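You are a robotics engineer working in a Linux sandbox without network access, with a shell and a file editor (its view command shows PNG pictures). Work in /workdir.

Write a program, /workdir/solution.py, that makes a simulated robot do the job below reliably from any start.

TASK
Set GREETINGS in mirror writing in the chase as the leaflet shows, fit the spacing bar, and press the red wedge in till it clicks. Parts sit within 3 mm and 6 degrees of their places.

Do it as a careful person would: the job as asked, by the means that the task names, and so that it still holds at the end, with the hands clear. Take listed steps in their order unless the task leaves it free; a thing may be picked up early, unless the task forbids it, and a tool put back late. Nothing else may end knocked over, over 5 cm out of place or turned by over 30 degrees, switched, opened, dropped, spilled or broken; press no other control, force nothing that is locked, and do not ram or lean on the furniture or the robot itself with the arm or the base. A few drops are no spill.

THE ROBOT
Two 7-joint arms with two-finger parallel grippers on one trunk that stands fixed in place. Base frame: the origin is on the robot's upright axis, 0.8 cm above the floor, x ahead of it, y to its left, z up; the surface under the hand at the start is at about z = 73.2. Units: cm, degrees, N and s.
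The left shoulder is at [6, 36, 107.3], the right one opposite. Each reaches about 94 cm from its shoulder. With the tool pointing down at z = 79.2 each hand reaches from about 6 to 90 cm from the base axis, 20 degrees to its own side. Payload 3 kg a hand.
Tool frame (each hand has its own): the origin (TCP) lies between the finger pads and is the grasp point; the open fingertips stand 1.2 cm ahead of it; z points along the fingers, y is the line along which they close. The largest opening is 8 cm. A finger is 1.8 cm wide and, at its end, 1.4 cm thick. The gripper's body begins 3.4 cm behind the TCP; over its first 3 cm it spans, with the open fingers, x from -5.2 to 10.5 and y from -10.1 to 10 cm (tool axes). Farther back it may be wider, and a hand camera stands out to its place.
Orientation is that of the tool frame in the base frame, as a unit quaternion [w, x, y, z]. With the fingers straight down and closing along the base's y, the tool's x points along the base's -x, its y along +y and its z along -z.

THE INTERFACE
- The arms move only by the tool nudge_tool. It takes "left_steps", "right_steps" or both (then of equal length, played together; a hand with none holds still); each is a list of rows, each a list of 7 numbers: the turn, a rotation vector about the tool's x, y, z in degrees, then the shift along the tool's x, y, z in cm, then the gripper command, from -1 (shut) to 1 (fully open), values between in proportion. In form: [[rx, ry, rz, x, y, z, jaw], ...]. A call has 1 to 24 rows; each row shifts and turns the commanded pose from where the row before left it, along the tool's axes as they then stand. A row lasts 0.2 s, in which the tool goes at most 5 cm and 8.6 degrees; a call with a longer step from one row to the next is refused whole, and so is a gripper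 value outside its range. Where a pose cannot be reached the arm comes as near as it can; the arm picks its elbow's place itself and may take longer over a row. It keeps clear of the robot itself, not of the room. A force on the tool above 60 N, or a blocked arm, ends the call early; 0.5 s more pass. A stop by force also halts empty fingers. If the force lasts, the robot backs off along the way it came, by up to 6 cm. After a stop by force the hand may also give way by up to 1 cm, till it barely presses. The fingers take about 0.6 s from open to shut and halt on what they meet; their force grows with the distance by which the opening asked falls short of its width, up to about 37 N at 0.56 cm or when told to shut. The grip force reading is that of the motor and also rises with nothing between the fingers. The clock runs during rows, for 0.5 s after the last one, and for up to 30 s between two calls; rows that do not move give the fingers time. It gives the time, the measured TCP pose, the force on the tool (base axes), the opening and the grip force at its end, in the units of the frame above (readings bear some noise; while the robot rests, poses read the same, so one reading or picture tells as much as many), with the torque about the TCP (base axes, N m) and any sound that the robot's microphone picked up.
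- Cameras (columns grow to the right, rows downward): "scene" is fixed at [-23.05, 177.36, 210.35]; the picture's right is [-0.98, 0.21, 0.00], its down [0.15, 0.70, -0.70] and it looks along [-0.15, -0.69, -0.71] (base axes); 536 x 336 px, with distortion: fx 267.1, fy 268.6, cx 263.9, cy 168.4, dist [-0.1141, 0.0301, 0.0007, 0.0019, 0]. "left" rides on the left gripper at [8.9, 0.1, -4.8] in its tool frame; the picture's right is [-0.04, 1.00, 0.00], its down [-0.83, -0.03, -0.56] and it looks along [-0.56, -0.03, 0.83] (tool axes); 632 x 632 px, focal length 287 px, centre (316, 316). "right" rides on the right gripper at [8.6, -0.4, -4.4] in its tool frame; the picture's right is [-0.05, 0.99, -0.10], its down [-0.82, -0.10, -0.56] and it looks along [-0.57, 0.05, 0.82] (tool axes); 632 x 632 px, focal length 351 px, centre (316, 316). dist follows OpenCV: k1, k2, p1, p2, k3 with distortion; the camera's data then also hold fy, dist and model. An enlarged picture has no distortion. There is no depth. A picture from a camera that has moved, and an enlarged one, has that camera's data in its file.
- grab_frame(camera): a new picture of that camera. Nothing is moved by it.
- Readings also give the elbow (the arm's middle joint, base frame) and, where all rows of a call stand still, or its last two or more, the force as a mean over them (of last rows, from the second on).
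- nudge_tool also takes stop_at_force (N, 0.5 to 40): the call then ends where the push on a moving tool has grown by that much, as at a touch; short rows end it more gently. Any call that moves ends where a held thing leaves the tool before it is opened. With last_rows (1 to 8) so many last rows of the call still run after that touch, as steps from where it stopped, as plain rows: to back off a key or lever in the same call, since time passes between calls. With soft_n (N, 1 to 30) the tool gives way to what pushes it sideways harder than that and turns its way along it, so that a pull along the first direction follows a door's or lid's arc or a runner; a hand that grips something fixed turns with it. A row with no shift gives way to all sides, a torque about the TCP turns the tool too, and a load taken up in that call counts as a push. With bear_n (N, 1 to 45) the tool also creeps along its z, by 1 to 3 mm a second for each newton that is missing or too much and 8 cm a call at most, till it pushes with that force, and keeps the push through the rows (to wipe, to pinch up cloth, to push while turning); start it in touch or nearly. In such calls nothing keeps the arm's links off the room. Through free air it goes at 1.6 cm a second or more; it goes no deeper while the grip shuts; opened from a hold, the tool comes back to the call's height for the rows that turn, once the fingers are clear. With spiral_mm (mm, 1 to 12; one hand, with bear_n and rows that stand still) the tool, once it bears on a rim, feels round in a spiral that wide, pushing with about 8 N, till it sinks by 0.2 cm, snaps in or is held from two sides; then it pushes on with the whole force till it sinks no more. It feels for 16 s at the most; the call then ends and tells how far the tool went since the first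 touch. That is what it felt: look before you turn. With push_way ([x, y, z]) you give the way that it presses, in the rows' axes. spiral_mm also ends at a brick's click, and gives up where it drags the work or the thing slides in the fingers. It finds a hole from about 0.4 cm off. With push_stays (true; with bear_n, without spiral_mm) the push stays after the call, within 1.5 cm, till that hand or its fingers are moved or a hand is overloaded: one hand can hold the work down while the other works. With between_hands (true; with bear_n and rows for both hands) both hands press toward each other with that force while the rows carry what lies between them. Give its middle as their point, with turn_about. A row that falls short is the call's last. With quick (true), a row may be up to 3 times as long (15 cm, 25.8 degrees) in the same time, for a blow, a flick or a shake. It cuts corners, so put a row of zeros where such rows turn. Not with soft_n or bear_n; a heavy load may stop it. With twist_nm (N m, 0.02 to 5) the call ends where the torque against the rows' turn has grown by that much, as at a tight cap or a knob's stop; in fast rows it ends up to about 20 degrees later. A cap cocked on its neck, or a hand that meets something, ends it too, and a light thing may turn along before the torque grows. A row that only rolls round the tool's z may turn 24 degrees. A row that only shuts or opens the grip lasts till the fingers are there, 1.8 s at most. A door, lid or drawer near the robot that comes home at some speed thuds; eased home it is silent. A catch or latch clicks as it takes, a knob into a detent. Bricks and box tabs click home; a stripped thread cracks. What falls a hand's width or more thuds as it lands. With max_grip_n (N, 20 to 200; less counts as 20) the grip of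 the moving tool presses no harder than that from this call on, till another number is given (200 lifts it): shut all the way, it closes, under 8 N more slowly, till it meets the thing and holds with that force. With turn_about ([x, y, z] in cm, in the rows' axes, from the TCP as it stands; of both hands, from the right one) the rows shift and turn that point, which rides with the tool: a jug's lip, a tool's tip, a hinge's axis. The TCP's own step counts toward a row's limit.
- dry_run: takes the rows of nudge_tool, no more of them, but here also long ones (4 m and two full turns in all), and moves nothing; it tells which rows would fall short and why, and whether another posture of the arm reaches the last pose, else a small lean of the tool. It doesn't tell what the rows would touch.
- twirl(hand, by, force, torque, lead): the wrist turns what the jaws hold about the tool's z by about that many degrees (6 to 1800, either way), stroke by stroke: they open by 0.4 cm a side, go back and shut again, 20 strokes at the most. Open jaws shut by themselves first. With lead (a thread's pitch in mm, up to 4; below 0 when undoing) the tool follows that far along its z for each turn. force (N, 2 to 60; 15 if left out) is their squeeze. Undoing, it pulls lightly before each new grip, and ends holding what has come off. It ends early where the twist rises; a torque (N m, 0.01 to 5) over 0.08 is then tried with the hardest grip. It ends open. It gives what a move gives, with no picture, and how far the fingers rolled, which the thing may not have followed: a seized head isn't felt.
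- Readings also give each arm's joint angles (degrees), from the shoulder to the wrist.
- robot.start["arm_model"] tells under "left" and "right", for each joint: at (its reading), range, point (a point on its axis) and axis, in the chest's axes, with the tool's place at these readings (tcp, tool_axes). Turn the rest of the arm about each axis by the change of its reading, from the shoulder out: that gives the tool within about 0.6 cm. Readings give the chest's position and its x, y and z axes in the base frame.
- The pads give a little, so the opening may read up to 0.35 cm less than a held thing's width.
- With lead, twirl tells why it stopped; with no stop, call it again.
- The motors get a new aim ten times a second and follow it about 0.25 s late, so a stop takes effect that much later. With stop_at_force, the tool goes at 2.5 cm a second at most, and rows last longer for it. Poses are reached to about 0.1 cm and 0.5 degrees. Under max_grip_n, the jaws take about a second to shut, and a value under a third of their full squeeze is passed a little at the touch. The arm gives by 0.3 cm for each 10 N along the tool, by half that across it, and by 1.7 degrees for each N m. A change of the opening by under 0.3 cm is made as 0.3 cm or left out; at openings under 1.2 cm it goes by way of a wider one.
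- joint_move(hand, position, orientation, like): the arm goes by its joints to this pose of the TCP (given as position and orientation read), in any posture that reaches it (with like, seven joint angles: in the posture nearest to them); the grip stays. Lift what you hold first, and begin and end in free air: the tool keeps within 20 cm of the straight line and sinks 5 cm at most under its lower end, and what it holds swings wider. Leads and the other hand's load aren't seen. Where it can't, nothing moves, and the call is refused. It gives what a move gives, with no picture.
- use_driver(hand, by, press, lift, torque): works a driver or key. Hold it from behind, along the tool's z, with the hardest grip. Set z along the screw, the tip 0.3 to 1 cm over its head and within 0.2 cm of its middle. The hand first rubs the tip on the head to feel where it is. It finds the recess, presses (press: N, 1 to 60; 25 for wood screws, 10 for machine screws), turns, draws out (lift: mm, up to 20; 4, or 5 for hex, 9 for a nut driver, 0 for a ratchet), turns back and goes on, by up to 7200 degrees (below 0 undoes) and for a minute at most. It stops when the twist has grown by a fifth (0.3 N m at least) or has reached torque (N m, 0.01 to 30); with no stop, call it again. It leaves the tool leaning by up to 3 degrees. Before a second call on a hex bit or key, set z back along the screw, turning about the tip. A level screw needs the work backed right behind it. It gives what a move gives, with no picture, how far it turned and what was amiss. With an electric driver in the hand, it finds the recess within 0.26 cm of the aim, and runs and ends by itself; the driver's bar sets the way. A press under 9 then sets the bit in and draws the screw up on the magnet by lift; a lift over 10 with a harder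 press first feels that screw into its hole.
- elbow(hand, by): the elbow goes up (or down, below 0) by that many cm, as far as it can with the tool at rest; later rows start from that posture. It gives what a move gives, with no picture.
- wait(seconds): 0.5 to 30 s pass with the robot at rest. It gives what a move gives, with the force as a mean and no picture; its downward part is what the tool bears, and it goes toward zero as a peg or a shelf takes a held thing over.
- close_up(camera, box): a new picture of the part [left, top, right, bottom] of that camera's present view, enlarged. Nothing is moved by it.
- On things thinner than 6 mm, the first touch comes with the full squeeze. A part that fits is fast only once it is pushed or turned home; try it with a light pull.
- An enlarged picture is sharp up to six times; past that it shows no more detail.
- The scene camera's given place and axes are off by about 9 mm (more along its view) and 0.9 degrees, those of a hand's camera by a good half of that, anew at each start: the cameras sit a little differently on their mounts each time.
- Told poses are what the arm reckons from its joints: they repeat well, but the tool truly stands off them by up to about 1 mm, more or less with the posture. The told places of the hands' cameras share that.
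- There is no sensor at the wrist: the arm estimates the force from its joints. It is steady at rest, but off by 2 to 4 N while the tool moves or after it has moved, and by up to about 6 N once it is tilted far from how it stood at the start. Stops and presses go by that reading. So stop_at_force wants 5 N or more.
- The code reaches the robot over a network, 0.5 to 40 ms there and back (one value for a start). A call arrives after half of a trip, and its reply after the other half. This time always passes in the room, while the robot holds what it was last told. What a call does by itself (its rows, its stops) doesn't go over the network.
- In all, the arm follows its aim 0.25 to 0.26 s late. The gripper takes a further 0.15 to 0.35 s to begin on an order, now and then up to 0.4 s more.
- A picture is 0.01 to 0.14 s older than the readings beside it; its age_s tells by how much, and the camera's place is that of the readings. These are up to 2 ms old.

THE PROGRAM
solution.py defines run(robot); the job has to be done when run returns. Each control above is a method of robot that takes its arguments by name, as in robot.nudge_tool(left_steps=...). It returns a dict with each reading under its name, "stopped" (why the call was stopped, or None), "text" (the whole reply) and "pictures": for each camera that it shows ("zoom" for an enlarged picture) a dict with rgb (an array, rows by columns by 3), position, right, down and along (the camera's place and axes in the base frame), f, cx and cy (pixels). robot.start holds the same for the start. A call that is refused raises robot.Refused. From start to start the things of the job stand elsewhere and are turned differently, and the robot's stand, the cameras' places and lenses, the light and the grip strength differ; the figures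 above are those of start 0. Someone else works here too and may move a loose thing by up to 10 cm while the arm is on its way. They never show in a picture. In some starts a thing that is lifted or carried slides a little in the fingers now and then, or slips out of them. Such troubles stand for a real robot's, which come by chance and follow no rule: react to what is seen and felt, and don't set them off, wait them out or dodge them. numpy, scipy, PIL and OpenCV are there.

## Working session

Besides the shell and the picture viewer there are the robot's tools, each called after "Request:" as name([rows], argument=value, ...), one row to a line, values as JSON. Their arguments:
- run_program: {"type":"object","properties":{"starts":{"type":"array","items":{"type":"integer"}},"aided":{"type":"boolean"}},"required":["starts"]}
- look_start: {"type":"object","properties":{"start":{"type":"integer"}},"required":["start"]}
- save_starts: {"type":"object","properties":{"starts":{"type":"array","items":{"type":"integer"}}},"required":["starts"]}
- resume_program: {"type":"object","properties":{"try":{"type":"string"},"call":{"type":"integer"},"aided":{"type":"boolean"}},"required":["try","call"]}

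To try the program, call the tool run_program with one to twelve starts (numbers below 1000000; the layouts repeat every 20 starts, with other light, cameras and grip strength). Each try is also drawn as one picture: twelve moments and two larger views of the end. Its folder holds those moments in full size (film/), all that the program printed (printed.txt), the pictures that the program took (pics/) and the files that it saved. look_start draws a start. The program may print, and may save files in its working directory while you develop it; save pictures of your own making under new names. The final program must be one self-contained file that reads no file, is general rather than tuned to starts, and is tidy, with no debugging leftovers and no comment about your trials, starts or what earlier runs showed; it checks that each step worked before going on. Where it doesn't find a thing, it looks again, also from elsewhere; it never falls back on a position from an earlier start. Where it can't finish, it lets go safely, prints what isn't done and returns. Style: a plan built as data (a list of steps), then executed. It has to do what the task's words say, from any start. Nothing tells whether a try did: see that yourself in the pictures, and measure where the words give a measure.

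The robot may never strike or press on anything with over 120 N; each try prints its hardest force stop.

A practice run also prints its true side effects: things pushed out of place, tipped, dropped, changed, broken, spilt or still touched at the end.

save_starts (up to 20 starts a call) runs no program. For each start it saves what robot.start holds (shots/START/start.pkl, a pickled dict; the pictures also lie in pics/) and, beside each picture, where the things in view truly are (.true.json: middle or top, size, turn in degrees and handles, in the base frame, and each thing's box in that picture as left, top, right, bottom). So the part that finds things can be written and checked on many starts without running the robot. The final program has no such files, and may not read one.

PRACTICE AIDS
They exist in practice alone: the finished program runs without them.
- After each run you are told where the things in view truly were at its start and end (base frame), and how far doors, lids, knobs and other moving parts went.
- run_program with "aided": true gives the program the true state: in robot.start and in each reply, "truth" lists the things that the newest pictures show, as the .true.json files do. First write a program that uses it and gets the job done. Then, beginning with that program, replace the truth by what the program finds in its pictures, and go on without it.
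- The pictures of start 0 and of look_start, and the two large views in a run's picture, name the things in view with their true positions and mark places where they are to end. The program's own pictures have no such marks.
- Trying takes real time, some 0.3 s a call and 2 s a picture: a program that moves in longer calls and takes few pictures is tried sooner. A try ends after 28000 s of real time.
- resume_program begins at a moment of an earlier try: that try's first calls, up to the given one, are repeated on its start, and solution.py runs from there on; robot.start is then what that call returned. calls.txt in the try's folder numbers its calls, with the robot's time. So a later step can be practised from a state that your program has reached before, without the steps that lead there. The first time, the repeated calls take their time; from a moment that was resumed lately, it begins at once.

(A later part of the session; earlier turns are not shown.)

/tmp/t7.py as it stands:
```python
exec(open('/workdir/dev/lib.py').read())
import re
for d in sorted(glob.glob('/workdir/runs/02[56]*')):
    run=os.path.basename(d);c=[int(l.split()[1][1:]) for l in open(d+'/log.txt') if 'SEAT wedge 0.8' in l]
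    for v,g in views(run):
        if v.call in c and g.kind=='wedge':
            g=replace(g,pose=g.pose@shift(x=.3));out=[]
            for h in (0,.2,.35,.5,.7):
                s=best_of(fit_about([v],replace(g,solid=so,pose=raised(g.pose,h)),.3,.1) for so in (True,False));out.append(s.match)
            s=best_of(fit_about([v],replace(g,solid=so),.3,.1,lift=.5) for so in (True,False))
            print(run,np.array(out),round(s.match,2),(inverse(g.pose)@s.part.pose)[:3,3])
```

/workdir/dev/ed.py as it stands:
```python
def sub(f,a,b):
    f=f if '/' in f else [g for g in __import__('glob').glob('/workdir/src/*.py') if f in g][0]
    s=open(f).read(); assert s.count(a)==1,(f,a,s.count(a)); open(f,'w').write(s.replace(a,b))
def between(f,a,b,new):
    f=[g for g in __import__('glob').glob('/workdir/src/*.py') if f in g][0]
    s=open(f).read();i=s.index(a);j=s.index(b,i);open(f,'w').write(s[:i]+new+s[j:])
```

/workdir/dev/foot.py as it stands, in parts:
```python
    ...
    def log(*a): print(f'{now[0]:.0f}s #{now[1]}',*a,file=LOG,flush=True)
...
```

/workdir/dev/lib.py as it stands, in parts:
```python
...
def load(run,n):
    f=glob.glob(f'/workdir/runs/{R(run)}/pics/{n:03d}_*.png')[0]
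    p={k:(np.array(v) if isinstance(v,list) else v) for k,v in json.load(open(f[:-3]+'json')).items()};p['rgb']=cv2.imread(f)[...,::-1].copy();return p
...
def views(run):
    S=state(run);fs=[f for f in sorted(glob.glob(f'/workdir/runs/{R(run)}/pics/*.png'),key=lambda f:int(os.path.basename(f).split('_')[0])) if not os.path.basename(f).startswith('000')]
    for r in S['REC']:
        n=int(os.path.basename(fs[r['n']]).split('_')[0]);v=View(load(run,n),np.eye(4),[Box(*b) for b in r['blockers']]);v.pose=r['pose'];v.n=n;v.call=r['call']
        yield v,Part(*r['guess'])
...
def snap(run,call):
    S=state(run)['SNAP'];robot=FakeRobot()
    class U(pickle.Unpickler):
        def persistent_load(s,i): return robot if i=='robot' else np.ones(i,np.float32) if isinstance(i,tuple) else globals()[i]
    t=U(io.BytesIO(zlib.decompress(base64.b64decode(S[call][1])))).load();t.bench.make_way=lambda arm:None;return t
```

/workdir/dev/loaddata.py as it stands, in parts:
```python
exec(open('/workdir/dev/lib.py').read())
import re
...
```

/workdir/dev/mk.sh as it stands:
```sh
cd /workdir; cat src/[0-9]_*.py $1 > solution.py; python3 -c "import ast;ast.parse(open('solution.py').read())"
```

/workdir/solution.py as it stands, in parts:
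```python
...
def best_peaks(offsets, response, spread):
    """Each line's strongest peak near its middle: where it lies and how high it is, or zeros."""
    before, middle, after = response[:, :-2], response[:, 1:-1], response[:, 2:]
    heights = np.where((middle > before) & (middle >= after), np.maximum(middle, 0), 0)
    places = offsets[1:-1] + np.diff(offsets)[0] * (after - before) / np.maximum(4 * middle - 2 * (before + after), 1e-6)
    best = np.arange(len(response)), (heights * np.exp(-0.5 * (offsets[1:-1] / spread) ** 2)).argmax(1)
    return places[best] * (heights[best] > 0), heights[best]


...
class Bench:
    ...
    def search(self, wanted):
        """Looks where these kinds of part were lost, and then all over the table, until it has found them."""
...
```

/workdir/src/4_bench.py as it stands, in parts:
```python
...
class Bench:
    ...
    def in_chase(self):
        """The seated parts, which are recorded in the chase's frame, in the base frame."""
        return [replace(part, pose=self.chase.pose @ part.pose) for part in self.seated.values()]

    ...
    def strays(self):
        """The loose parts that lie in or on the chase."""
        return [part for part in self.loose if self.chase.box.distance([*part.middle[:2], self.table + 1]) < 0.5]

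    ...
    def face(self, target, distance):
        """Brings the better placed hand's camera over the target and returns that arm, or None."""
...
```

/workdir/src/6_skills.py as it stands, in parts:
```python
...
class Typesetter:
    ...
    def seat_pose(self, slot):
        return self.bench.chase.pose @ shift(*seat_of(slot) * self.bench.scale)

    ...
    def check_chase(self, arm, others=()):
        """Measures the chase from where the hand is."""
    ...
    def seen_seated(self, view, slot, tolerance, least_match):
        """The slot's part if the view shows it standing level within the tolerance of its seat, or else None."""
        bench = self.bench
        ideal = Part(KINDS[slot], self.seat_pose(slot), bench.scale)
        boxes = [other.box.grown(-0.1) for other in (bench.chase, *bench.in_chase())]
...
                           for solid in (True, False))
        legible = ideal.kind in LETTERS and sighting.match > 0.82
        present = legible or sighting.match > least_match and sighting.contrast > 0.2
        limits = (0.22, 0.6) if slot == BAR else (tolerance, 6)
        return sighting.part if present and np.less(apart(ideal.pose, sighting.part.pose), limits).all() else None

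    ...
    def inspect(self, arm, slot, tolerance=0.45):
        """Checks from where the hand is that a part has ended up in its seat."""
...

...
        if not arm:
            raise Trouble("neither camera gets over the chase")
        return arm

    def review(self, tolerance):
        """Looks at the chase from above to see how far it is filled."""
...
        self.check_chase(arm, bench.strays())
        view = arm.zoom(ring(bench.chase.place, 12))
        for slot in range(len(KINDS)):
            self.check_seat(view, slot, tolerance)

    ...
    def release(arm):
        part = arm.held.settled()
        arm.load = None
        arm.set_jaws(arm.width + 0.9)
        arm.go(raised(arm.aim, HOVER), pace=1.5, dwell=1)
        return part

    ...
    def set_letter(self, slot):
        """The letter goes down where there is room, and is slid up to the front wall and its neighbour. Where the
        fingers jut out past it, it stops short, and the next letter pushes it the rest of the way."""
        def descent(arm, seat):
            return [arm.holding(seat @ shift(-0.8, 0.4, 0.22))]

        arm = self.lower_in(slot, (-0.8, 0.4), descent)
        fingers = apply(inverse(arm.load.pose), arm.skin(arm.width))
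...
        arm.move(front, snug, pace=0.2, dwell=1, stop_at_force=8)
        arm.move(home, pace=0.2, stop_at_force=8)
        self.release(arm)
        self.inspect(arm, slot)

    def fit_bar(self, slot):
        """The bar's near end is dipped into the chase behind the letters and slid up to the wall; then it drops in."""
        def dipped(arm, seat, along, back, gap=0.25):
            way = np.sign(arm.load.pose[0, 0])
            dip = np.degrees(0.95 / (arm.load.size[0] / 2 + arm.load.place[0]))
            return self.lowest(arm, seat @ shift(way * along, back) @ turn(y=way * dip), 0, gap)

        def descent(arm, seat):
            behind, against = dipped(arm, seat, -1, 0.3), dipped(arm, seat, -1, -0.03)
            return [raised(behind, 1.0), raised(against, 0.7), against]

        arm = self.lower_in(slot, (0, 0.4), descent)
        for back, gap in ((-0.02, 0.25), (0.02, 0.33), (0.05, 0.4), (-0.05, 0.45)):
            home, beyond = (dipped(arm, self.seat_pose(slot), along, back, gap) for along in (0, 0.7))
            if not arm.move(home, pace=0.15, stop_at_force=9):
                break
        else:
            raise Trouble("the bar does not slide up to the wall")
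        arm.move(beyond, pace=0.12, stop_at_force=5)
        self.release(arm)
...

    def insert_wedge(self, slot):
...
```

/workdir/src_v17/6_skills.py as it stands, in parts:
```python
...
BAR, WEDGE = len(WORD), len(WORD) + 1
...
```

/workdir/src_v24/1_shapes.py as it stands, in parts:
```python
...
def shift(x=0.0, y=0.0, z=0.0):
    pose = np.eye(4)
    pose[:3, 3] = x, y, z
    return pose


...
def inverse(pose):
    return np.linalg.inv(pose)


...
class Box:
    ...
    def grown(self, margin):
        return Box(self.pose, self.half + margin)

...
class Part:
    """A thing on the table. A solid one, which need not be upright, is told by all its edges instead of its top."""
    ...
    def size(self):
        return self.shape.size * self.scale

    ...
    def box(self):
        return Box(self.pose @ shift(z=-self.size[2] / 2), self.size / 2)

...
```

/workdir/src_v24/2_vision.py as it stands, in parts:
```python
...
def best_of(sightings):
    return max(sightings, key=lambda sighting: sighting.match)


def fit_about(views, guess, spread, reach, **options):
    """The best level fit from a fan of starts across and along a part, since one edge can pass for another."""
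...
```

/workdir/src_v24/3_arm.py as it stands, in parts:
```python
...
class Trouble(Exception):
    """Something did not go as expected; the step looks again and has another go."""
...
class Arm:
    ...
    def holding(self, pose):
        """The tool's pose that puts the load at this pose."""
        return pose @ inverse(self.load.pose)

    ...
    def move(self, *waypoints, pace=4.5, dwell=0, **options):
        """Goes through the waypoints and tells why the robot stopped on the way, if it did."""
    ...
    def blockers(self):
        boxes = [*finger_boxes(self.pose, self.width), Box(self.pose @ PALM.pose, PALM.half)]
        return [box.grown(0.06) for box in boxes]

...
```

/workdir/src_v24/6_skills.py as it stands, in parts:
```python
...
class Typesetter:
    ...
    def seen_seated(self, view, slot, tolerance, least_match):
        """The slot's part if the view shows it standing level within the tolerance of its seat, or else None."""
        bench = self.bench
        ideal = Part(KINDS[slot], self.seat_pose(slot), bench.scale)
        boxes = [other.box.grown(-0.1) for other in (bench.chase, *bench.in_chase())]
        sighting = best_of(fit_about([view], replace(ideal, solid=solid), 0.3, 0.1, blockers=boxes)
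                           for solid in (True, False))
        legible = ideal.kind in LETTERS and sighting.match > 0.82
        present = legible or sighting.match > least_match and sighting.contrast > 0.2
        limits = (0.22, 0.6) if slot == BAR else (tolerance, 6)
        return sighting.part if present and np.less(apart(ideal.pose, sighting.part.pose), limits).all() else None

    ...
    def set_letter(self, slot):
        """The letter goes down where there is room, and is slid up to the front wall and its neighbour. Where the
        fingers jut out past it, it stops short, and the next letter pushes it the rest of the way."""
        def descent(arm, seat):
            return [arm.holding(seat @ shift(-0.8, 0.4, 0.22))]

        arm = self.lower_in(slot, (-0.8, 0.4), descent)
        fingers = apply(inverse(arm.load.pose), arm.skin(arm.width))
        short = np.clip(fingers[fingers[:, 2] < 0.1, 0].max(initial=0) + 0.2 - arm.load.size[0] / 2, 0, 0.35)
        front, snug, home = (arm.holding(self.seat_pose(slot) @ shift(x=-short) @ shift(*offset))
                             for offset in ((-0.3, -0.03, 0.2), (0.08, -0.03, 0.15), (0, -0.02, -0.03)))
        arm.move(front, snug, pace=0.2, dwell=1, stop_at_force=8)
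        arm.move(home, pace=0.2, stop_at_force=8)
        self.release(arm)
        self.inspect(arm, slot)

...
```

```bash
cd /workdir; cat > /tmp/e.py <<'E'
exec(open('/workdir/dev/ed.py').read())
sub('6_','''        sighting = best_of(fit_about([view], replace(ideal, solid=solid), 0.3, 0.1, blockers=boxes)
                           for solid in (True, False))
''','''        lift = 0.5 if slot == WEDGE else 0.0
        sighting = best_of(fit_about([view], replace(ideal, solid=solid), 0.3, 0.1, lift=lift, blockers=boxes)
                           for solid in (True, False))
''')
between('6_','    def review(self, tolerance):','        self.check_chase(arm, bench.strays())','''    def face_chase(self):
        arm = self.bench.face(self.bench.chase.place, 22)
        if not arm:
            raise Trouble("neither camera gets over the chase")
        return arm

    def review(self, tolerance):
        """Looks at the chase from above to see how far it is filled."""
        bench, arm = self.bench, self.face_chase()
''')
sub('6_','''        arm.move(beyond, pace=0.12, stop_at_force=5)
        self.release(arm)
        self.inspect(arm, slot)
''','''        arm.move(beyond, pace=0.12, stop_at_force=5)
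        self.release(arm)
        self.inspect(self.face_chase(), slot)
''')
between('6_','        short = np.clip(fingers','        arm.move(front, snug','''        along = np.clip(arm.load.size[0] / 2 - fingers[fingers[:, 2] < 0.1, 0].max(initial=0) - 0.12, -0.27, 0.08)
        front, snug, home = (arm.holding(self.seat_pose(slot) @ shift(*offset)) for offset in
                             ((along - 0.35, -0.03, 0.2), (along, -0.03, 0.15), (min(along, 0), -0.02, -0.03)))
''')
E
python3 /tmp/e.py; sed -n '/def set_letter/,/def fit_bar/p' src/6_skills.py; grep -h "heard" runs/02[0-7]*/log.txt | sed 's/.*heard: //' | grep -v thud | awk -F'[][]' '{split($2,a,",");split($4,b,",");print (a[3]>b[3]?a[3]:b[3])+0}' | sort -n | tr '\n' ' '; grep -h "heard" runs/02[0-7]*/log.txt | sed 's/.*heard: //; s/\[.*//; s/[0-9.]\+/N/g' | sort | uniq -c; awk 'length>120{print FILENAME": "FNR}' src/*.py; python3 -m pyflakes --version
```

```text
    def set_letter(self, slot):
        """The letter goes down where there is room, and is slid up to the front wall and its neighbour. Where the
        fingers jut out past it, it stops short, and the next letter pushes it the rest of the way."""
        def descent(arm, seat):
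            return [arm.holding(seat @ shift(-0.8, 0.4, 0.22))]

        arm = self.lower_in(slot, (-0.8, 0.4), descent)
        fingers = apply(inverse(arm.load.pose), arm.skin(arm.width))
        along = np.clip(arm.load.size[0] / 2 - fingers[fingers[:, 2] < 0.1, 0].max(initial=0) - 0.12, -0.27, 0.08)
        front, snug, home = (arm.holding(self.seat_pose(slot) @ shift(*offset)) for offset in
                             ((along - 0.35, -0.03, 0.2), (along, -0.03, 0.15), (min(along, 0), -0.02, -0.03)))
        arm.move(front, snug, pace=0.2, dwell=1, stop_at_force=8)
        arm.move(home, pace=0.2, stop_at_force=8)
        self.release(arm)
        self.inspect(arm, slot)

    def fit_bar(self, slot):
7.2 7.7 8.2 8.4 10.4 11.6 12.9 13.6 13.7 13.9 15.4 16.3 16.3 16.6 16.8 16.8 17.2 17.3 18.8 21.3 21.7 21.9 23.5 26.2 26.9 27.1 28.6 31 31.4 32.3 32.9 33.9 35.8 39.9 41.2 41.4 43.1      37 snap 
src/2_vision.py: 104
python3.13: No module named pyflakes
```

```bash
cd /workdir; cat > /tmp/e.py <<'E'
exec(open('/workdir/dev/ed.py').read())
sub('2_','''    places = offsets[1:-1] + np.diff(offsets)[0] * (after - before) / np.maximum(4 * middle - 2 * (before + after), 1e-6)
''','''    bend = np.maximum(4 * middle - 2 * (before + after), 1e-6)
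    places = offsets[1:-1] + np.diff(offsets)[0] * (after - before) / bend
''')
E
python3 /tmp/e.py; sh dev/mk.sh; python3 - <<'E'
import ast,re,collections
s=open('/workdir/solution.py').read();t=ast.parse(s)
w=collections.Counter(re.findall(r'\w+',s))
names=set()
for n in ast.walk(t):
    if isinstance(n,(ast.FunctionDef,ast.ClassDef)): names.add(n.name)
    if isinstance(n,ast.Name) and isinstance(n.ctx,ast.Store): names.add(n.id)
    if isinstance(n,ast.Attribute) and isinstance(n.ctx,ast.Store): names.add(n.attr)
    if isinstance(n,ast.alias): names.add(n.asname or n.name)
print('once',[n for n in names if w[n]<2])
for f in ast.walk(t):
    if isinstance(f,ast.FunctionDef):
        st={n.id for n in ast.walk(f) if isinstance(n,ast.Name) and isinstance(n.ctx,ast.Store)}|{a.arg for a in f.args.args}
        ld={n.id for n in ast.walk(f) if isinstance(n,ast.Name) and isinstance(n.ctx,ast.Load)}
        if st-ld-{'_'}: print(f.name,st-ld)
print(len(s.split('\n')),[l for l in s.split('\n') if len(l)>120 or re.search(r'truth|open\(|pickle|debug|TODO',l)])
print([l.strip() for l in s.split('\n') if '#' in l and '--' not in l])
E
cp -r src src_v28
```

```text
once ['run']
1864 []
["# Block width and the mirrored face's outlines in tenths of a millimetre, with the ink on the left.", "# Mixes of log red, green and blue that rise on leaving a face, whatever the light's colour.", '# Hue tells which edge is the right one, but it is blurred; plain brightness tells exactly where the edge lies.', '# A part of one colour covers its footprint at every height, which strips the flanks off its silhouette.', "# The shared unknowns: the mount's shift and turn, and the slight tilt of the arm's own reckoning."]
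```

Request:
run_program(starts=[200,201,202,203,204,205,206,207,208,209], aided=false)

```text
start 200: the program ran to its end; ended at 662 s after 417 calls; force stops 0; side effects: none; picture: runs/028_start200/film.png
truly, at the start (base frame, cm): type chase middle [67.6, -14.5, 74.1], turned -91.0 degrees; letter g block middle [72.4, 20.9, 74.8], turned 16.0 degrees; letter r block middle [66.1, 11.3, 74.8], turned 167.0 degrees; letter e block middle [70.4, 10.6, 74.8], turned -125.0 degrees; letter e block middle [67.9, 27.9, 74.8], turned 16.0 degrees; letter t block middle [67.2, 15.9, 74.8], turned 69.0 degrees; letter i block middle [78.9, 8.0, 74.8], turned 20.0 degrees; letter n block middle [75.3, 24.8, 74.8], turned 144.0 degrees; letter g block middle [80.5, 20.8, 74.8], turned 114.0 degrees; letter s block middle [72.5, 15.0, 74.8], turned -13.0 degrees; spacing bar middle [68.1, -43.7, 74.6], turned -12.0 degrees; red wedge middle [68.5, -38.1, 74.6], turned 109.0 degrees; letter o block middle [66.8, 22.6, 74.9], turned -102.0 degrees; furniture tray middle [68.7, -41.6, 73.6], turned -115.0 degrees; type tray middle [73.1, 18.6, 73.6], turned -102.0 degrees; letter l block middle [81.6, 25.1, 74.7], turned -104.0 degrees
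truly, at the end (base frame, cm): type chase middle [67.7, -14.6, 74.1], turned -91.0 degrees; letter g block middle [66.5, -24.0, 75.1], turned -91.0 degrees; letter r block middle [66.6, -21.5, 75.1], turned -91.0 degrees; letter e block middle [66.6, -19.3, 75.1], turned -91.0 degrees; letter e block middle [66.7, -17.3, 75.1], turned -91.0 degrees; letter t block middle [66.7, -15.2, 75.1], turned -91.0 degrees; letter i block middle [66.8, -13.6, 75.1], turned -91.0 degrees; letter n block middle [66.8, -11.6, 75.1], turned -91.0 degrees; letter g block middle [66.9, -8.9, 75.1], turned -91.0 degrees; letter s block middle [66.9, -6.4, 75.1], turned -91.0 degrees; spacing bar middle [69.2, -14.6, 74.9], turned -91.0 degrees; red wedge middle [67.0, -4.6, 75.0], turned 89.0 degrees; red t-shirt middle [64.3, -76.2, 77.2], its own corners (two of the hem, then the upper outer ends) [[63.3, -72.8, 73.8], [61.7, -75.0, 73.8], [65.3, -83.9, 73.8], [58.7, -65.7, 73.8]], the middle of its top edge [67.9, -71.4, 73.8], 20% lying open; shirt basket middle [63.9, -76.2, 75.9], turned -96.0 degrees; furniture tray middle [68.7, -41.6, 73.6], turned -115.0 degrees
While trying to set letter 5, T: the T slipped out of the fingers.
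While trying to check that every part sits in its place: out of place: wedge.
While trying to check that every part sits in its place: out of place: wedge.
While trying to check that every part sits in its place: out of place: wedge.
Not done: check that every part sits in its place; take the hands clear.

start 201: the program ran to its end; ended at 658 s after 440 calls; force stops 0; side effects: none; picture: runs/028_start201/film.png
truly, at the start (base frame, cm): type chase middle [73.9, -14.0, 74.3], turned -79.0 degrees; letter g block middle [70.0, 29.7, 75.0], turned 177.0 degrees; letter r block middle [74.4, 9.9, 75.0], turned -173.0 degrees; letter e block middle [70.5, 22.5, 75.0], turned -61.0 degrees; letter e block middle [75.7, 16.4, 75.0], turned -71.0 degrees; letter t block middle [62.7, 27.6, 75.0], turned -128.0 degrees; letter i block middle [71.0, -38.1, 74.9], turned 143.0 degrees; letter n block middle [81.5, 25.2, 75.0], turned -20.0 degrees; letter g block middle [67.8, 10.2, 75.0], turned 73.0 degrees; letter s block middle [66.7, 15.8, 75.0], turned -43.0 degrees; spacing bar middle [76.1, -43.1, 74.7], turned -175.0 degrees; red wedge middle [81.4, 12.0, 74.8], turned 167.0 degrees; letter o block middle [66.0, 21.1, 75.0], turned -73.0 degrees; furniture tray middle [75.1, -41.5, 73.8], turned -80.0 degrees; type tray middle [73.8, 20.3, 73.9], turned -73.0 degrees; letter a block middle [81.7, 19.5, 75.0], turned 110.0 degrees
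truly, at the end (base frame, cm): type chase middle [73.9, -14.0, 74.3], turned -79.0 degrees; letter g block middle [72.1, -8.8, 75.3], turned -79.0 degrees; letter r block middle [74.3, -20.8, 75.3], turned -79.0 degrees; letter e block middle [73.6, -16.8, 75.3], turned -79.0 degrees; letter e block middle [73.9, -18.7, 75.3], turned -79.0 degrees; letter t block middle [73.2, -14.8, 75.3], turned -79.0 degrees; letter i block middle [72.9, -13.2, 75.3], turned 101.0 degrees; letter n block middle [72.5, -11.3, 75.3], turned -79.0 degrees; letter g block middle [74.7, -23.2, 75.3], turned -79.0 degrees; letter s block middle [71.6, -6.5, 75.3], turned -80.0 degrees; spacing bar middle [75.4, -13.7, 75.1], turned -80.0 degrees; red wedge middle [71.3, -4.6, 75.2], turned 101.0 degrees; red t-shirt middle [76.3, -75.5, 77.4], its own corners (two of the hem, then the upper outer ends) [[74.8, -72.1, 74.0], [73.5, -74.5, 74.0], [78.2, -83.0, 74.0], [69.5, -65.6, 74.0]], the middle of its top edge [79.3, -70.2, 74.0], 20% lying open; shirt basket middle [75.8, -75.4, 76.0], turned -89.0 degrees; furniture tray middle [75.1, -41.5, 73.8], turned -80.0 degrees
Done: the type is set, the bar is in and the wedge has clicked.

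start 202: the program ran to its end; ended at 574 s after 387 calls; force stops 0; side effects: none; picture: runs/028_start202/film.png
truly, at the start (base frame, cm): type chase middle [66.9, -17.9, 74.5], turned -112.0 degrees; letter g block middle [64.0, 5.0, 75.1], turned 148.0 degrees; letter r block middle [81.5, 11.2, 75.1], turned 87.0 degrees; letter e block middle [76.1, 15.0, 75.1], turned -159.0 degrees; letter e block middle [71.0, 21.2, 75.1], turned -60.0 degrees; letter t block middle [70.8, 4.2, 75.1], turned -54.0 degrees; letter i block middle [78.9, -1.1, 75.1], turned -119.0 degrees; letter n block middle [79.8, 19.4, 75.1], turned 142.0 degrees; letter g block middle [69.6, 10.5, 75.1], turned -19.0 degrees; letter s block middle [75.6, 7.2, 75.1], turned 15.0 degrees; spacing bar middle [64.6, -49.0, 75.0], turned 154.0 degrees; red wedge middle [65.1, -44.7, 75.0], turned 170.0 degrees; letter o block middle [70.6, 16.0, 75.2], turned -114.0 degrees; type tray middle [75.6, 10.5, 74.0], turned -114.0 degrees; letter a block middle [80.7, 4.9, 75.2], turned 69.0 degrees; letter l block middle [85.6, 15.7, 75.2], turned -116.0 degrees
truly, at the end (base frame, cm): type chase middle [66.9, -17.9, 74.5], turned -112.0 degrees; letter g block middle [62.4, -26.3, 75.5], turned -112.0 degrees; letter r block middle [63.4, -24.0, 75.5], turned -112.0 degrees; letter e block middle [64.2, -22.0, 75.5], turned -112.0 degrees; letter e block middle [65.0, -20.1, 75.5], turned -112.0 degrees; letter t block middle [65.8, -18.2, 75.5], turned -112.0 degrees; letter i block middle [66.4, -16.6, 75.5], turned -112.0 degrees; letter n block middle [67.1, -14.8, 75.5], turned -112.0 degrees; letter g block middle [68.2, -12.4, 75.5], turned -112.0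 degrees; letter s block middle [69.1, -10.2, 75.5], turned -112.0 degrees; spacing bar middle [68.3, -18.5, 75.3], turned 68.0 degrees; red wedge middle [69.9, -8.3, 75.4], turned -113.0 degrees; red t-shirt middle [56.8, -79.7, 77.5], its own corners (two of the hem, then the upper outer ends) [[56.3, -76.1, 74.1], [54.4, -78.1, 74.1], [56.7, -87.4, 74.1], [52.8, -68.5, 74.1]], the middle of its top edge [61.1, -75.4, 74.1], 20% lying open; shirt basket middle [56.4, -79.6, 75.9], turned -104.0 degrees; furniture tray middle [65.7, -47.2, 74.0], turned -116.0 degrees
While trying to check that every part sits in its place: out of place: wedge.
While trying to check that every part sits in its place: out of place: wedge.
While trying to check that every part sits in its place: out of place: wedge.
Not done: check that every part sits in its place; take the hands clear.

start 203: the program ran to its end; ended at 698 s after 471 calls; force stops 0; side effects: none; picture: runs/028_start203/film.png
truly, at the start (base frame, cm): type chase middle [75.0, -29.3, 74.9], turned -127.0 degrees; letter g block middle [85.0, 5.9, 75.6], turned -112.0 degrees; letter r block middle [79.9, 6.7, 75.6], turned 85.0 degrees; letter e block middle [73.1, -2.3, 75.6], turned -179.0 degrees; letter e block middle [75.6, 15.5, 75.6], turned -168.0 degrees; letter t block middle [72.0, 6.2, 75.6], turned -53.0 degrees; letter i block middle [80.4, -4.6, 75.6], turned 22.0 degrees; letter n block middle [67.5, 3.0, 75.6], turned 82.0 degrees; letter g block middle [83.2, 13.0, 75.6], turned -42.0 degrees; letter s block middle [75.7, 2.4, 75.6], turned -25.0 degrees; spacing bar middle [69.5, -57.9, 75.4], turned 1.0 degrees; red wedge middle [64.8, -53.1, 75.5], turned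 11.0 degrees; letter o block middle [73.9, 11.2, 75.5], turned -122.0 degrees; type tray middle [78.0, 5.4, 74.4], turned -122.0 degrees; furniture tray middle [69.1, -55.1, 74.4], turned -82.0 degrees; letter a block middle [82.1, -0.4, 75.7], turned 61.0 degrees
truly, at the end (base frame, cm): type chase middle [75.0, -29.3, 74.9], turned -127.0 degrees; letter g block middle [77.8, -24.0, 76.0], turned -127.0 degrees; letter r block middle [69.9, -34.7, 76.0], turned -127.0 degrees; letter e block middle [71.3, -32.8, 76.0], turned -127.0 degrees; letter e block middle [72.5, -31.1, 76.0], turned -127.0 degrees; letter t block middle [73.8, -29.4, 76.0], turned -127.0 degrees; letter i block middle [74.9, -28.0, 76.0], turned 53.0 degrees; letter n block middle [76.1, -26.3, 76.0], turned -127.0 degrees; letter g block middle [68.3, -36.8, 76.0], turned -127.0 degrees; letter s block middle [79.3, -22.0, 76.0], turned -127.0 degrees; spacing bar middle [76.4, -30.3, 75.8], turned 53.0 degrees; red wedge middle [80.6, -20.4, 75.9], turned 53.0 degrees; furniture tray middle [69.1, -55.1, 74.4], turned -82.0 degrees; red t-shirt middle [63.8, -89.9, 77.9], its own corners (two of the hem, then the upper outer ends) [[62.9, -86.4, 74.6], [61.2, -88.6, 74.6], [64.5, -97.6, 74.5], [58.6, -79.2, 74.5]], the middle of its top edge [67.6, -85.3, 74.6], 20% lying open; shirt basket middle [63.4, -89.8, 76.5], turned -98.0 degrees
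While trying to check that every part sits in its place: out of place: wedge.
While trying to check that every part sits in its place: out of place: wedge.
While trying to check that every part sits in its place: out of place: wedge.
Not done: check that every part sits in its place; take the hands clear.

start 204: the program ran to its end; ended at 710 s after 476 calls; force stops 0; side effects: none; picture: runs/028_start204/film.png
truly, at the start (base frame, cm): type chase middle [78.0, -19.3, 74.7], turned -82.0 degrees; letter g block middle [62.2, 25.4, 75.4], turned -43.0 degrees; letter r block middle [70.0, 14.6, 75.4], turned 152.0 degrees; letter e block middle [58.3, 21.0, 75.4], turned -106.0 degrees; letter e block middle [63.1, 12.4, 75.4], turned 31.0 degrees; letter t block middle [66.7, 21.2, 75.4], turned -112.0 degrees; letter i block middle [79.3, 12.8, 75.4], turned 164.0 degrees; letter n block middle [73.4, 24.4, 75.4], turned -20.0 degrees; letter g block middle [65.3, 6.4, 75.4], turned -76.0 degrees; letter s block middle [70.6, 7.2, 75.4], turned -96.0 degrees; spacing bar middle [76.6, -45.5, 75.2], turned -171.0 degrees; red wedge middle [71.6, -38.7, 75.2], turned 85.0 degrees; letter o block middle [59.9, 15.5, 75.4], turned -61.0 degrees; letter l block middle [69.8, 28.1, 75.4], turned -63.0 degrees; type tray middle [67.8, 16.4, 74.2], turned -61.0 degrees; letter a block middle [75.8, 17.2, 75.3], turned 122.0 degrees
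truly, at the end (base frame, cm): type chase middle [78.1, -19.3, 74.7], turned -82.0 degrees; letter g block middle [76.3, -13.6, 75.8], turned -82.0 degrees; letter r block middle [78.1, -26.8, 75.8], turned -82.0 degrees; letter e block middle [77.8, -24.5, 75.8], turned -82.0 degrees; letter e block middle [77.5, -22.4, 75.8], turned -82.0 degrees; letter t block middle [77.2, -20.2, 75.8], turned -82.0 degrees; letter i block middle [77.0, -18.4, 75.8], turned 98.0 degrees; letter n block middle [76.7, -16.4, 75.8], turned -82.0 degrees; letter g block middle [78.5, -29.4, 75.8], turned -82.0 degrees; letter s block middle [76.0, -11.1, 75.8], turned -82.0 degrees; spacing bar middle [79.8, -19.1, 75.6], turned -82.0 degrees; red wedge middle [75.7, -9.0, 75.6], turned 97.0 degrees; red t-shirt middle [81.5, -77.7, 77.6], its own corners (two of the hem, then the upper outer ends) [[79.7, -74.5, 74.3], [78.6, -77.0, 74.3], [84.1, -84.9, 74.2], [73.6, -68.6, 74.2]], the middle of its top edge [83.9, -72.2, 74.3], 20% lying open; shirt basket middle [81.0, -77.7, 76.1], turned -83.0 degrees; furniture tray middle [76.6, -43.4, 74.2], turned -89.0 degrees
While trying to check that every part sits in its place: out of place: wedge.
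While trying to check that every part sits in its place: out of place: wedge.
While trying to check that every part sits in its place: out of place: wedge.
Not done: check that every part sits in its place; take the hands clear.

start 205: the program ran to its end; ended at 625 s after 413 calls; force stops 0; side effects: none; picture: runs/028_start205/film.png
truly, at the start (base frame, cm): type chase middle [72.1, -14.7, 75.2], turned -80.0 degrees; letter g block middle [69.3, 13.4, 75.9], turned -150.0 degrees; letter r block middle [75.7, 14.1, 75.9], turned -56.0 degrees; letter e block middle [74.0, 25.0, 75.9], turned 140.0 degrees; letter e block middle [67.5, 24.5, 75.9], turned -151.0 degrees; letter t block middle [75.8, 19.5, 75.9], turned 116.0 degrees; letter i block middle [82.1, 8.5, 75.9], turned 90.0 degrees; letter n block middle [68.3, 6.6, 75.9], turned 36.0 degrees; letter g block middle [82.0, 18.7, 75.9], turned 42.0 degrees; letter s block middle [73.4, 9.0, 75.9], turned 62.0 degrees; spacing bar middle [78.1, -44.7, 75.7], turned 175.0 degrees; red wedge middle [76.7, -39.8, 75.7], turned -123.0 degrees; letter o block middle [68.7, 18.6, 75.9], turned -90.0 degrees; type tray middle [75.4, 15.8, 74.8], turned -90.0 degrees; letter l block middle [82.0, 24.3, 75.9], turned -92.0 degrees; letter a block middle [82.0, 13.1, 75.9], turned 93.0 degrees
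truly, at the end (base frame, cm): type chase middle [72.1, -14.7, 75.2], turned -80.0 degrees; letter g block middle [72.9, -24.2, 76.3], turned -80.0 degrees; letter r block middle [72.5, -21.7, 76.3], turned -80.0 degrees; letter e block middle [71.7, -17.6, 76.3], turned -80.0 degrees; letter e block middle [72.1, -19.6, 76.3], turned -80.0 degrees; letter t block middle [71.3, -15.5, 76.3], turned -80.0 degrees; letter i block middle [71.1, -13.9, 76.3], turned 100.0 degrees; letter n block middle [70.7, -11.9, 76.3], turned -80.0 degrees; letter g block middle [70.2, -9.2, 76.3], turned -80.0 degrees; letter s block middle [69.8, -6.9, 76.3], turned -80.0 degrees; spacing bar middle [73.7, -14.3, 76.1], turned 100.0 degrees; red wedge middle [69.5, -4.9, 76.2], turned -80.0 degrees; red t-shirt middle [75.2, -79.9, 78.3], its own corners (two of the hem, then the upper outer ends) [[73.9, -76.6, 74.9], [72.4, -78.9, 74.9], [76.8, -87.5, 74.9], [68.7, -69.9, 74.9]], the middle of its top edge [78.4, -74.8, 74.9], 20% lying open; shirt basket middle [74.8, -79.9, 76.9], turned -91.0 degrees; furniture tray middle [78.2, -43.7, 74.7], turned -92.0 degrees
Done: the type is set, the bar is in and the wedge has clicked.

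start 206: the program ran to its end; ended at 704 s after 466 calls; force stops 0; side effects: none; picture: runs/028_start206/film.png
truly, at the start (base frame, cm): type chase middle [69.6, -16.6, 74.1], turned -99.0 degrees; letter g block middle [71.7, 10.1, 74.8], turned -2.0 degrees; letter r block middle [77.4, 2.8, 74.8], turned 87.0 degrees; letter e block middle [72.6, 20.6, 74.8], turned -10.0 degrees; letter e block middle [79.1, 9.5, 74.8], turned 34.0 degrees; letter t block middle [76.7, 14.9, 74.8], turned 58.0 degrees; letter i block middle [83.1, 5.5, 74.8], turned -132.0 degrees; letter n block middle [77.2, 21.1, 74.8], turned 100.0 degrees; letter g block middle [83.4, 16.1, 74.8], turned -43.0 degrees; letter s block middle [72.4, 3.3, 74.8], turned -87.0 degrees; spacing bar middle [70.9, -45.0, 74.6], turned 162.0 degrees; red wedge middle [67.7, -36.8, 74.7], turned 101.0 degrees; letter o block middle [71.4, 14.9, 74.9], turned -89.0 degrees; type tray middle [78.1, 12.3, 73.6], turned -89.0 degrees; furniture tray middle [70.9, -42.0, 73.6], turned -104.0 degrees; letter l block middle [84.6, 20.4, 74.7], turned -91.0 degrees
truly, at the end (base frame, cm): type chase middle [69.6, -16.6, 74.1], turned -99.0 degrees; letter g block middle [67.0, -26.3, 75.2], turned -99.0 degrees; letter r block middle [67.4, -23.7, 75.2], turned -99.0 degrees; letter e block middle [67.8, -21.4, 75.2], turned -99.0 degrees; letter e block middle [68.1, -19.3, 75.2], turned -99.0 degrees; letter t block middle [68.5, -17.1, 75.2], turned -99.0 degrees; letter i block middle [68.8, -15.4, 75.2], turned -99.0 degrees; letter n block middle [69.1, -13.3, 75.2], turned -99.0 degrees; letter g block middle [69.6, -10.5, 75.2], turned -99.0 degrees;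 letter s block middle [70.0, -7.9, 75.2], turned -99.0 degrees; spacing bar middle [71.2, -16.8, 75.0], turned 81.0 degrees; red wedge middle [70.4, -6.0, 75.1], turned 81.0 degrees; red t-shirt middle [67.1, -78.0, 77.1], its own corners (two of the hem, then the upper outer ends) [[66.1, -74.5, 73.8], [64.5, -76.7, 73.8], [68.0, -85.7, 73.7], [61.7, -67.4, 73.7]], the middle of its top edge [70.8, -73.3, 73.8], 20% lying open; shirt basket middle [66.7, -77.9, 75.7], turned -97.0 degrees; furniture tray middle [70.9, -42.0, 73.6], turned -104.0 degrees
Done: the type is set, the bar is in and the wedge has clicked.

start 207: the program ran to its end; ended at 547 s after 369 calls; force stops 0; side effects: none; picture: runs/028_start207/film.png
truly, at the start (base frame, cm): type chase middle [68.9, -19.9, 75.0], turned -104.0 degrees; letter g block middle [66.4, 20.2, 75.7], turned 68.0 degrees; letter r block middle [60.7, 6.3, 75.7], turned 145.0 degrees; letter e block middle [66.0, 11.7, 75.7], turned 128.0 degrees; letter e block middle [68.3, 8.4, 75.7], turned -43.0 degrees; letter t block middle [68.6, 3.2, 75.7], turned 38.0 degrees; letter i block middle [73.0, 4.2, 75.7], turned 114.0 degrees; letter n block middle [71.3, 14.9, 75.7], turned 32.0 degrees; letter g block middle [61.9, 1.2, 75.7], turned -77.0 degrees; letter s block middle [58.7, 18.2, 75.7], turned 23.0 degrees; spacing bar middle [67.0, -49.8, 75.5], turned 171.0 degrees; red wedge middle [63.1, -45.6, 75.6], turned 51.0 degrees; letter o block middle [60.4, 13.7, 75.7], turned -89.0 degrees; letter l block middle [73.5, 19.4, 75.8], turned -91.0 degrees; type tray middle [67.0, 11.0, 74.6], turned -89.0 degrees; letter a block middle [73.6, 8.3, 75.8], turned 94.0 degrees
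truly, at the end (base frame, cm): type chase middle [68.9, -19.9, 75.0], turned -104.0 degrees; letter g block middle [69.4, -14.4, 76.0], turned -104.0 degrees; letter r block middle [66.4, -26.2, 76.0], turned -104.0 degrees; letter e block middle [67.4, -22.3, 76.0], turned -104.0 degrees; letter e block middle [66.9, -24.2, 76.0], turned -104.0 degrees; letter t block middle [67.9, -20.3, 76.0], turned -104.0 degrees; letter i block middle [68.3, -18.7, 76.0], turned 76.0 degrees; letter n block middle [68.7, -16.9, 76.0], turned -104.0 degrees; letter g block middle [65.8, -28.6, 76.0], turned -104.0 degrees; letter s block middle [70.0, -12.1, 76.0], turned -104.0 degrees; spacing bar middle [70.4, -20.3, 75.9], turned -104.0 degrees; red wedge middle [70.4, -10.3, 75.9], turned 76.0 degrees; red t-shirt middle [63.0, -83.2, 78.1], its own corners (two of the hem, then the upper outer ends) [[61.8, -79.8, 74.7], [60.3, -82.1, 74.7], [64.4, -90.8, 74.7], [56.8, -73.0, 74.7]], the middle of its top edge [66.3, -78.1, 74.7], 20% lying open; shirt basket middle [62.6, -83.1, 76.5], turned -92.0 degrees; furniture tray middle [66.5, -47.8, 74.6], turned -111.0 degrees
Done: the type is set, the bar is in and the wedge has clicked.

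start 208: the program ran to its end; ended at 857 s after 499 calls; force stops 0; side effects: none; picture: runs/028_start208/film.png
truly, at the start (base frame, cm): type chase middle [75.1, 2.4, 73.9], turned -100.0 degrees; letter g block middle [61.8, 42.1, 74.6], turned 142.0 degrees; letter r block middle [64.9, 35.4, 74.6], turned -168.0 degrees; letter e block middle [65.5, 29.4, 74.6], turned 47.0 degrees; letter e block middle [56.1, 38.0, 74.6], turned 139.0 degrees; letter t block middle [59.7, 27.6, 74.6], turned -165.0 degrees; letter i block middle [74.1, 27.5, 74.6], turned -166.0 degrees; letter n block middle [68.2, 39.9, 74.6], turned 154.0 degrees; letter g block middle [64.4, 21.4, 74.6], turned -93.0 degrees; letter s block middle [69.2, 25.6, 74.6], turned -133.0 degrees; spacing bar middle [81.7, -30.0, 74.4], turned -168.0 degrees; red wedge middle [75.8, -24.4, 74.5], turned -180.0 degrees; letter o block middle [58.0, 32.4, 74.6], turned -62.0 degrees; type tray middle [65.5, 33.0, 73.5], turned -62.0 degrees; letter l block middle [67.2, 44.2, 74.6], turned -64.0 degrees; letter a block middle [73.0, 33.6, 74.6], turned 121.0 degrees
truly, at the end (base frame, cm): type chase middle [75.1, 2.4, 73.9], turned -100.0 degrees; letter g block middle [75.2, 8.1, 74.9], turned -100.0 degrees; letter r block middle [73.0, -4.3, 74.9], turned -100.0 degrees; letter e block middle [73.7, -0.2, 74.9], turned -100.0 degrees; letter e block middle [73.4, -2.2, 74.9], turned -100.0 degrees; letter t block middle [74.1, 1.8, 74.9], turned -100.0 degrees; letter i block middle [74.4, 3.5, 74.9], turned 80.0 degrees; letter n block middle [74.7, 5.4, 74.9], turned -100.0 degrees; letter g block middle [72.5, -6.7, 74.9], turned -100.0 degrees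; letter s block middle [75.6, 10.4, 74.9], turned -100.0 degrees; spacing bar middle [76.7, 2.1, 74.8], turned -100.0 degrees; red wedge middle [75.9, 12.3, 74.8], turned 81.0 degrees; type tray middle [65.5, 33.0, 73.5], turned -62.0 degrees; red t-shirt middle [89.0, -58.8, 77.0], its own corners (two of the hem, then the upper outer ends) [[86.9, -55.9, 73.7], [86.1, -58.5, 73.7], [92.6, -65.6, 73.6], [80.1, -50.9, 73.6]], the middle of its top edge [90.7, -53.0, 73.7], 20% lying open; shirt basket middle [88.6, -58.9, 75.8], turned -75.0 degrees
While trying to set letter 3, E: the E slipped out of the fingers.
While trying to fit the spacing bar: the bar slipped out of the fingers.
Done: the type is set, the bar is in and the wedge has clicked.

start 209: the program ran to its end; ended at 667 s after 447 calls; force stops 0; side effects: none; picture: runs/028_start209/film.png
truly, at the start (base frame, cm): type chase middle [76.2, -18.0, 75.0], turned -73.0 degrees; letter g block middle [82.0, 15.9, 75.7], turned -32.0 degrees; letter r block middle [69.0, 9.9, 75.7], turned -4.0 degrees; letter e block middle [74.0, 13.8, 75.7], turned 19.0 degrees; letter e block middle [68.2, 19.8, 75.7], turned 84.0 degrees; letter t block middle [76.2, 3.7, 75.7], turned 122.0 degrees; letter i block middle [82.8, 6.0, 75.7], turned -61.0 degrees; letter n block middle [68.8, 2.8, 75.7], turned -35.0 degrees; letter g block middle [74.2, 21.4, 75.7], turned -28.0 degrees; letter s block middle [74.1, 7.9, 75.7], turned 77.0 degrees; spacing bar middle [81.8, -47.0, 75.5], turned -153.0 degrees; red wedge middle [76.2, -44.2, 75.6], turned 127.0 degrees; letter o block middle [68.5, 14.8, 75.7], turned -84.0 degrees; letter l block middle [80.6, 22.1, 75.7], turned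 -86.0 degrees; type tray middle [75.2, 12.6, 74.5], turned -84.0 degrees; letter a block middle [81.9, 10.3, 75.6], turned 99.0 degrees
truly, at the end (base frame, cm): type chase middle [76.2, -18.0, 75.0], turned -73.0 degrees; letter g block middle [73.5, -12.6, 76.1], turned -73.0 degrees; letter r block middle [77.4, -25.5, 76.1], turned -73.0 degrees; letter e block middle [76.7, -23.2, 76.1], turned -73.0 degrees; letter e block middle [76.1, -21.2, 76.1], turned -73.0 degrees; letter t block middle [75.5, -19.0, 76.1], turned -73.0 degrees; letter i block middle [74.9, -17.3, 76.1], turned -73.0 degrees; letter n block middle [74.4, -15.3, 76.1], turned -73.0 degrees; letter g block middle [78.1, -28.0, 76.1], turned -73.0 degrees; letter s block middle [72.8, -10.1, 76.1], turned -74.0 degrees; spacing bar middle [77.9, -17.6, 76.0], turned -74.0 degrees; red wedge middle [72.2, -8.1, 76.0], turned 106.0 degrees; red t-shirt middle [81.9, -78.9, 78.0], its own corners (two of the hem, then the upper outer ends) [[80.2, -75.7, 74.7], [79.0, -78.2, 74.7], [84.3, -86.3, 74.6], [74.4, -69.6, 74.6]], the middle of its top edge [84.5, -73.5, 74.6], 20% lying open; shirt basket middle [81.4, -78.9, 76.5], turned -85.0 degrees; furniture tray middle [80.4, -44.4, 74.5], turned -63.0 degrees
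Done: the type is set, the bar is in and the wedge has clicked.
```

```bash
cd /workdir; sed -i "s/SEAT wedge 0.8/SEAT wedge 0.3/; s/for h in (0,.2,.35,.5,.7)/for h in (-.2,0,.2)/; s/02\[56\]/02[3456]/" /tmp/t7.py; python3 /tmp/t7.py
```

```text
(no output)
```

```bash
cd /workdir; cat > /tmp/t8.py <<'E'
exec(open('/workdir/dev/lib.py').read())
for d in sorted(glob.glob('/workdir/runs/02[456]*')):
    run=os.path.basename(d);c=[int(l.split()[1][1:]) for l in open(d+'/log.txt') if 'SEAT wedge 0.3' in l]
    if not c: continue
    t=snap(run,c[-1]);b=t.bench;b.seated.pop(WEDGE)
    v=next(v for v,g in views(run) if v.call==c[-1]);v.blockers=v.blockers[:7]
    g=Part('wedge',t.seat_pose(WEDGE),b.scale);boxes=[o.box.grown(-.1) for o in (b.chase,*b.in_chase())]
    print(run,end=' ')
    for lift in (0,.5):
        for so in (True,False):
            s=fit_about([v],replace(g,solid=so),.3,.1,lift=lift,blockers=boxes);print('|',f'{s.match:.2f}',(inverse(g.pose)@s.part.pose)[:3,3].round(2),end=' ')
    print()
E
python3 /tmp/t8.py
```

```text
024_start100 | 0.92 [-0.04  0.01  0.  ] | 0.85 [-0.04  0.01  0.  ] | 0.88 [ 0.27 -0.04  0.52] | 0.83 [ 0.26 -0.04  0.5 ] 
024_start101 | 0.90 [-0.03  0.03  0.  ] | 0.92 [-0.03  0.02  0.  ] | 0.90 [0.03 0.01 0.12] | 0.88 [ 0.12 -0.11  0.31] 
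024_start103 | 0.89 [-0.07  0.    0.  ] | 0.86 [-0.07 -0.04  0.  ] | 0.94 [ 0.08 -0.03  0.23] | 0.75 [ 0.37 -0.05  0.66] 
024_start104 | 0.94 [-0.03  0.01  0.  ] | 0.90 [-0.03  0.1   0.  ] | 0.97 [ 0.04 -0.03  0.13] | 0.87 [ 0.24 -0.09  0.48] 
024_start105 | 0.90 [-0.05  0.03  0.  ] | 0.82 [-0.05  0.02  0.  ] | 0.92 [ 0.06 -0.01  0.21] | 0.84 [ 0.26 -0.06  0.61] 
025_start106 | 0.94 [-0.04  0.02  0.  ] | 0.91 [-0.04 -0.01  0.  ] | 0.91 [ 0.09 -0.    0.2 ] | 0.90 [ 0.13 -0.02  0.28] 
025_start107 | 0.77 [-0.05  0.    0.  ] | 0.74 [-0.06  0.09  0.  ] | 0.81 [ 0.37 -0.06  0.68] | 0.82 [ 0.4  -0.08  0.74] 
025_start108 | 0.95 [-0.    0.01  0.  ] | 0.87 [-0.  0.  0.] | 0.95 [ 0.05 -0.03  0.15] | 0.87 [0.1  0.03 0.25] 
025_start109 | 0.82 [-0.02  0.02  0.  ] | 0.78 [ 0.08  0.01 -0.  ] | 0.84 [ 0.06 -0.02  0.18] | 0.79 [-0.06  0.04 -0.31] 
025_start111 | 0.82 [-0.05  0.01  0.  ] | 0.75 [-0.04 -0.02  0.  ] | 0.83 [ 0.18 -0.05  0.39] | 0.81 [ 0.46 -0.07  0.86] 
025_start113 | 0.85 [-0.07  0.03  0.  ] | 0.90 [-0.07  0.    0.  ] | 0.77 [ 0.07 -0.02  0.27] | 0.76 [ 0.51 -0.12  1.06] 
026_start110 | 0.83 [-0.05  0.02  0.  ] | 0.85 [-0.05 -0.01  0.  ] | 0.82 [ 0.18 -0.05  0.39] | 0.80 [ 0.51 -0.11  0.98] 
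026_start112 | 0.92 [-0.07  0.01  0.  ] | 0.83 [-0.07 -0.05  0.  ] | 0.93 [0.1  0.   0.23] | 0.84 [0.34 0.03 0.56] 
026_start114 | 0.88 [-0.05  0.04  0.  ] | 0.89 [-0.05  0.02  0.  ] | 0.89 [0.09 0.   0.23] | 0.88 [ 0.25 -0.15  0.48] 
026_start115 | 0.94 [-0.04  0.02  0.  ] | 0.86 [-0.04  0.02  0.  ] | 0.96 [ 0.03 -0.02  0.13] | 0.88 [ 0.22 -0.1   0.47] 
026_start116 | 0.79 [-0.05  0.01  0.  ] | 0.86 [-0.05 -0.01  0.  ] | 0.85 [ 0.13 -0.04  0.35] | 0.81 [ 0.35 -0.08  0.76] 
026_start117 | 0.87 [-0.04  0.04  0.  ] | 0.87 [-0.05 -0.04  0.  ] | 0.88 [ 0.11 -0.    0.24] | 0.87 [ 0.17 -0.11  0.33] 
026_start118 | 0.87 [-0.05  0.02  0.  ] | 0.78 [-0.05  0.01  0.  ] | 0.82 [ 0.04 -0.01  0.17] | 0.79 [ 0.45 -0.13  0.88] 
026_start119 | 0.90 [-0.04  0.02  0.  ] | 0.91 [-0.03 -0.01 -0.  ] | 0.93 [ 0.05 -0.01  0.2 ] | 0.91 [-0.1   0.03 -0.15] 
```

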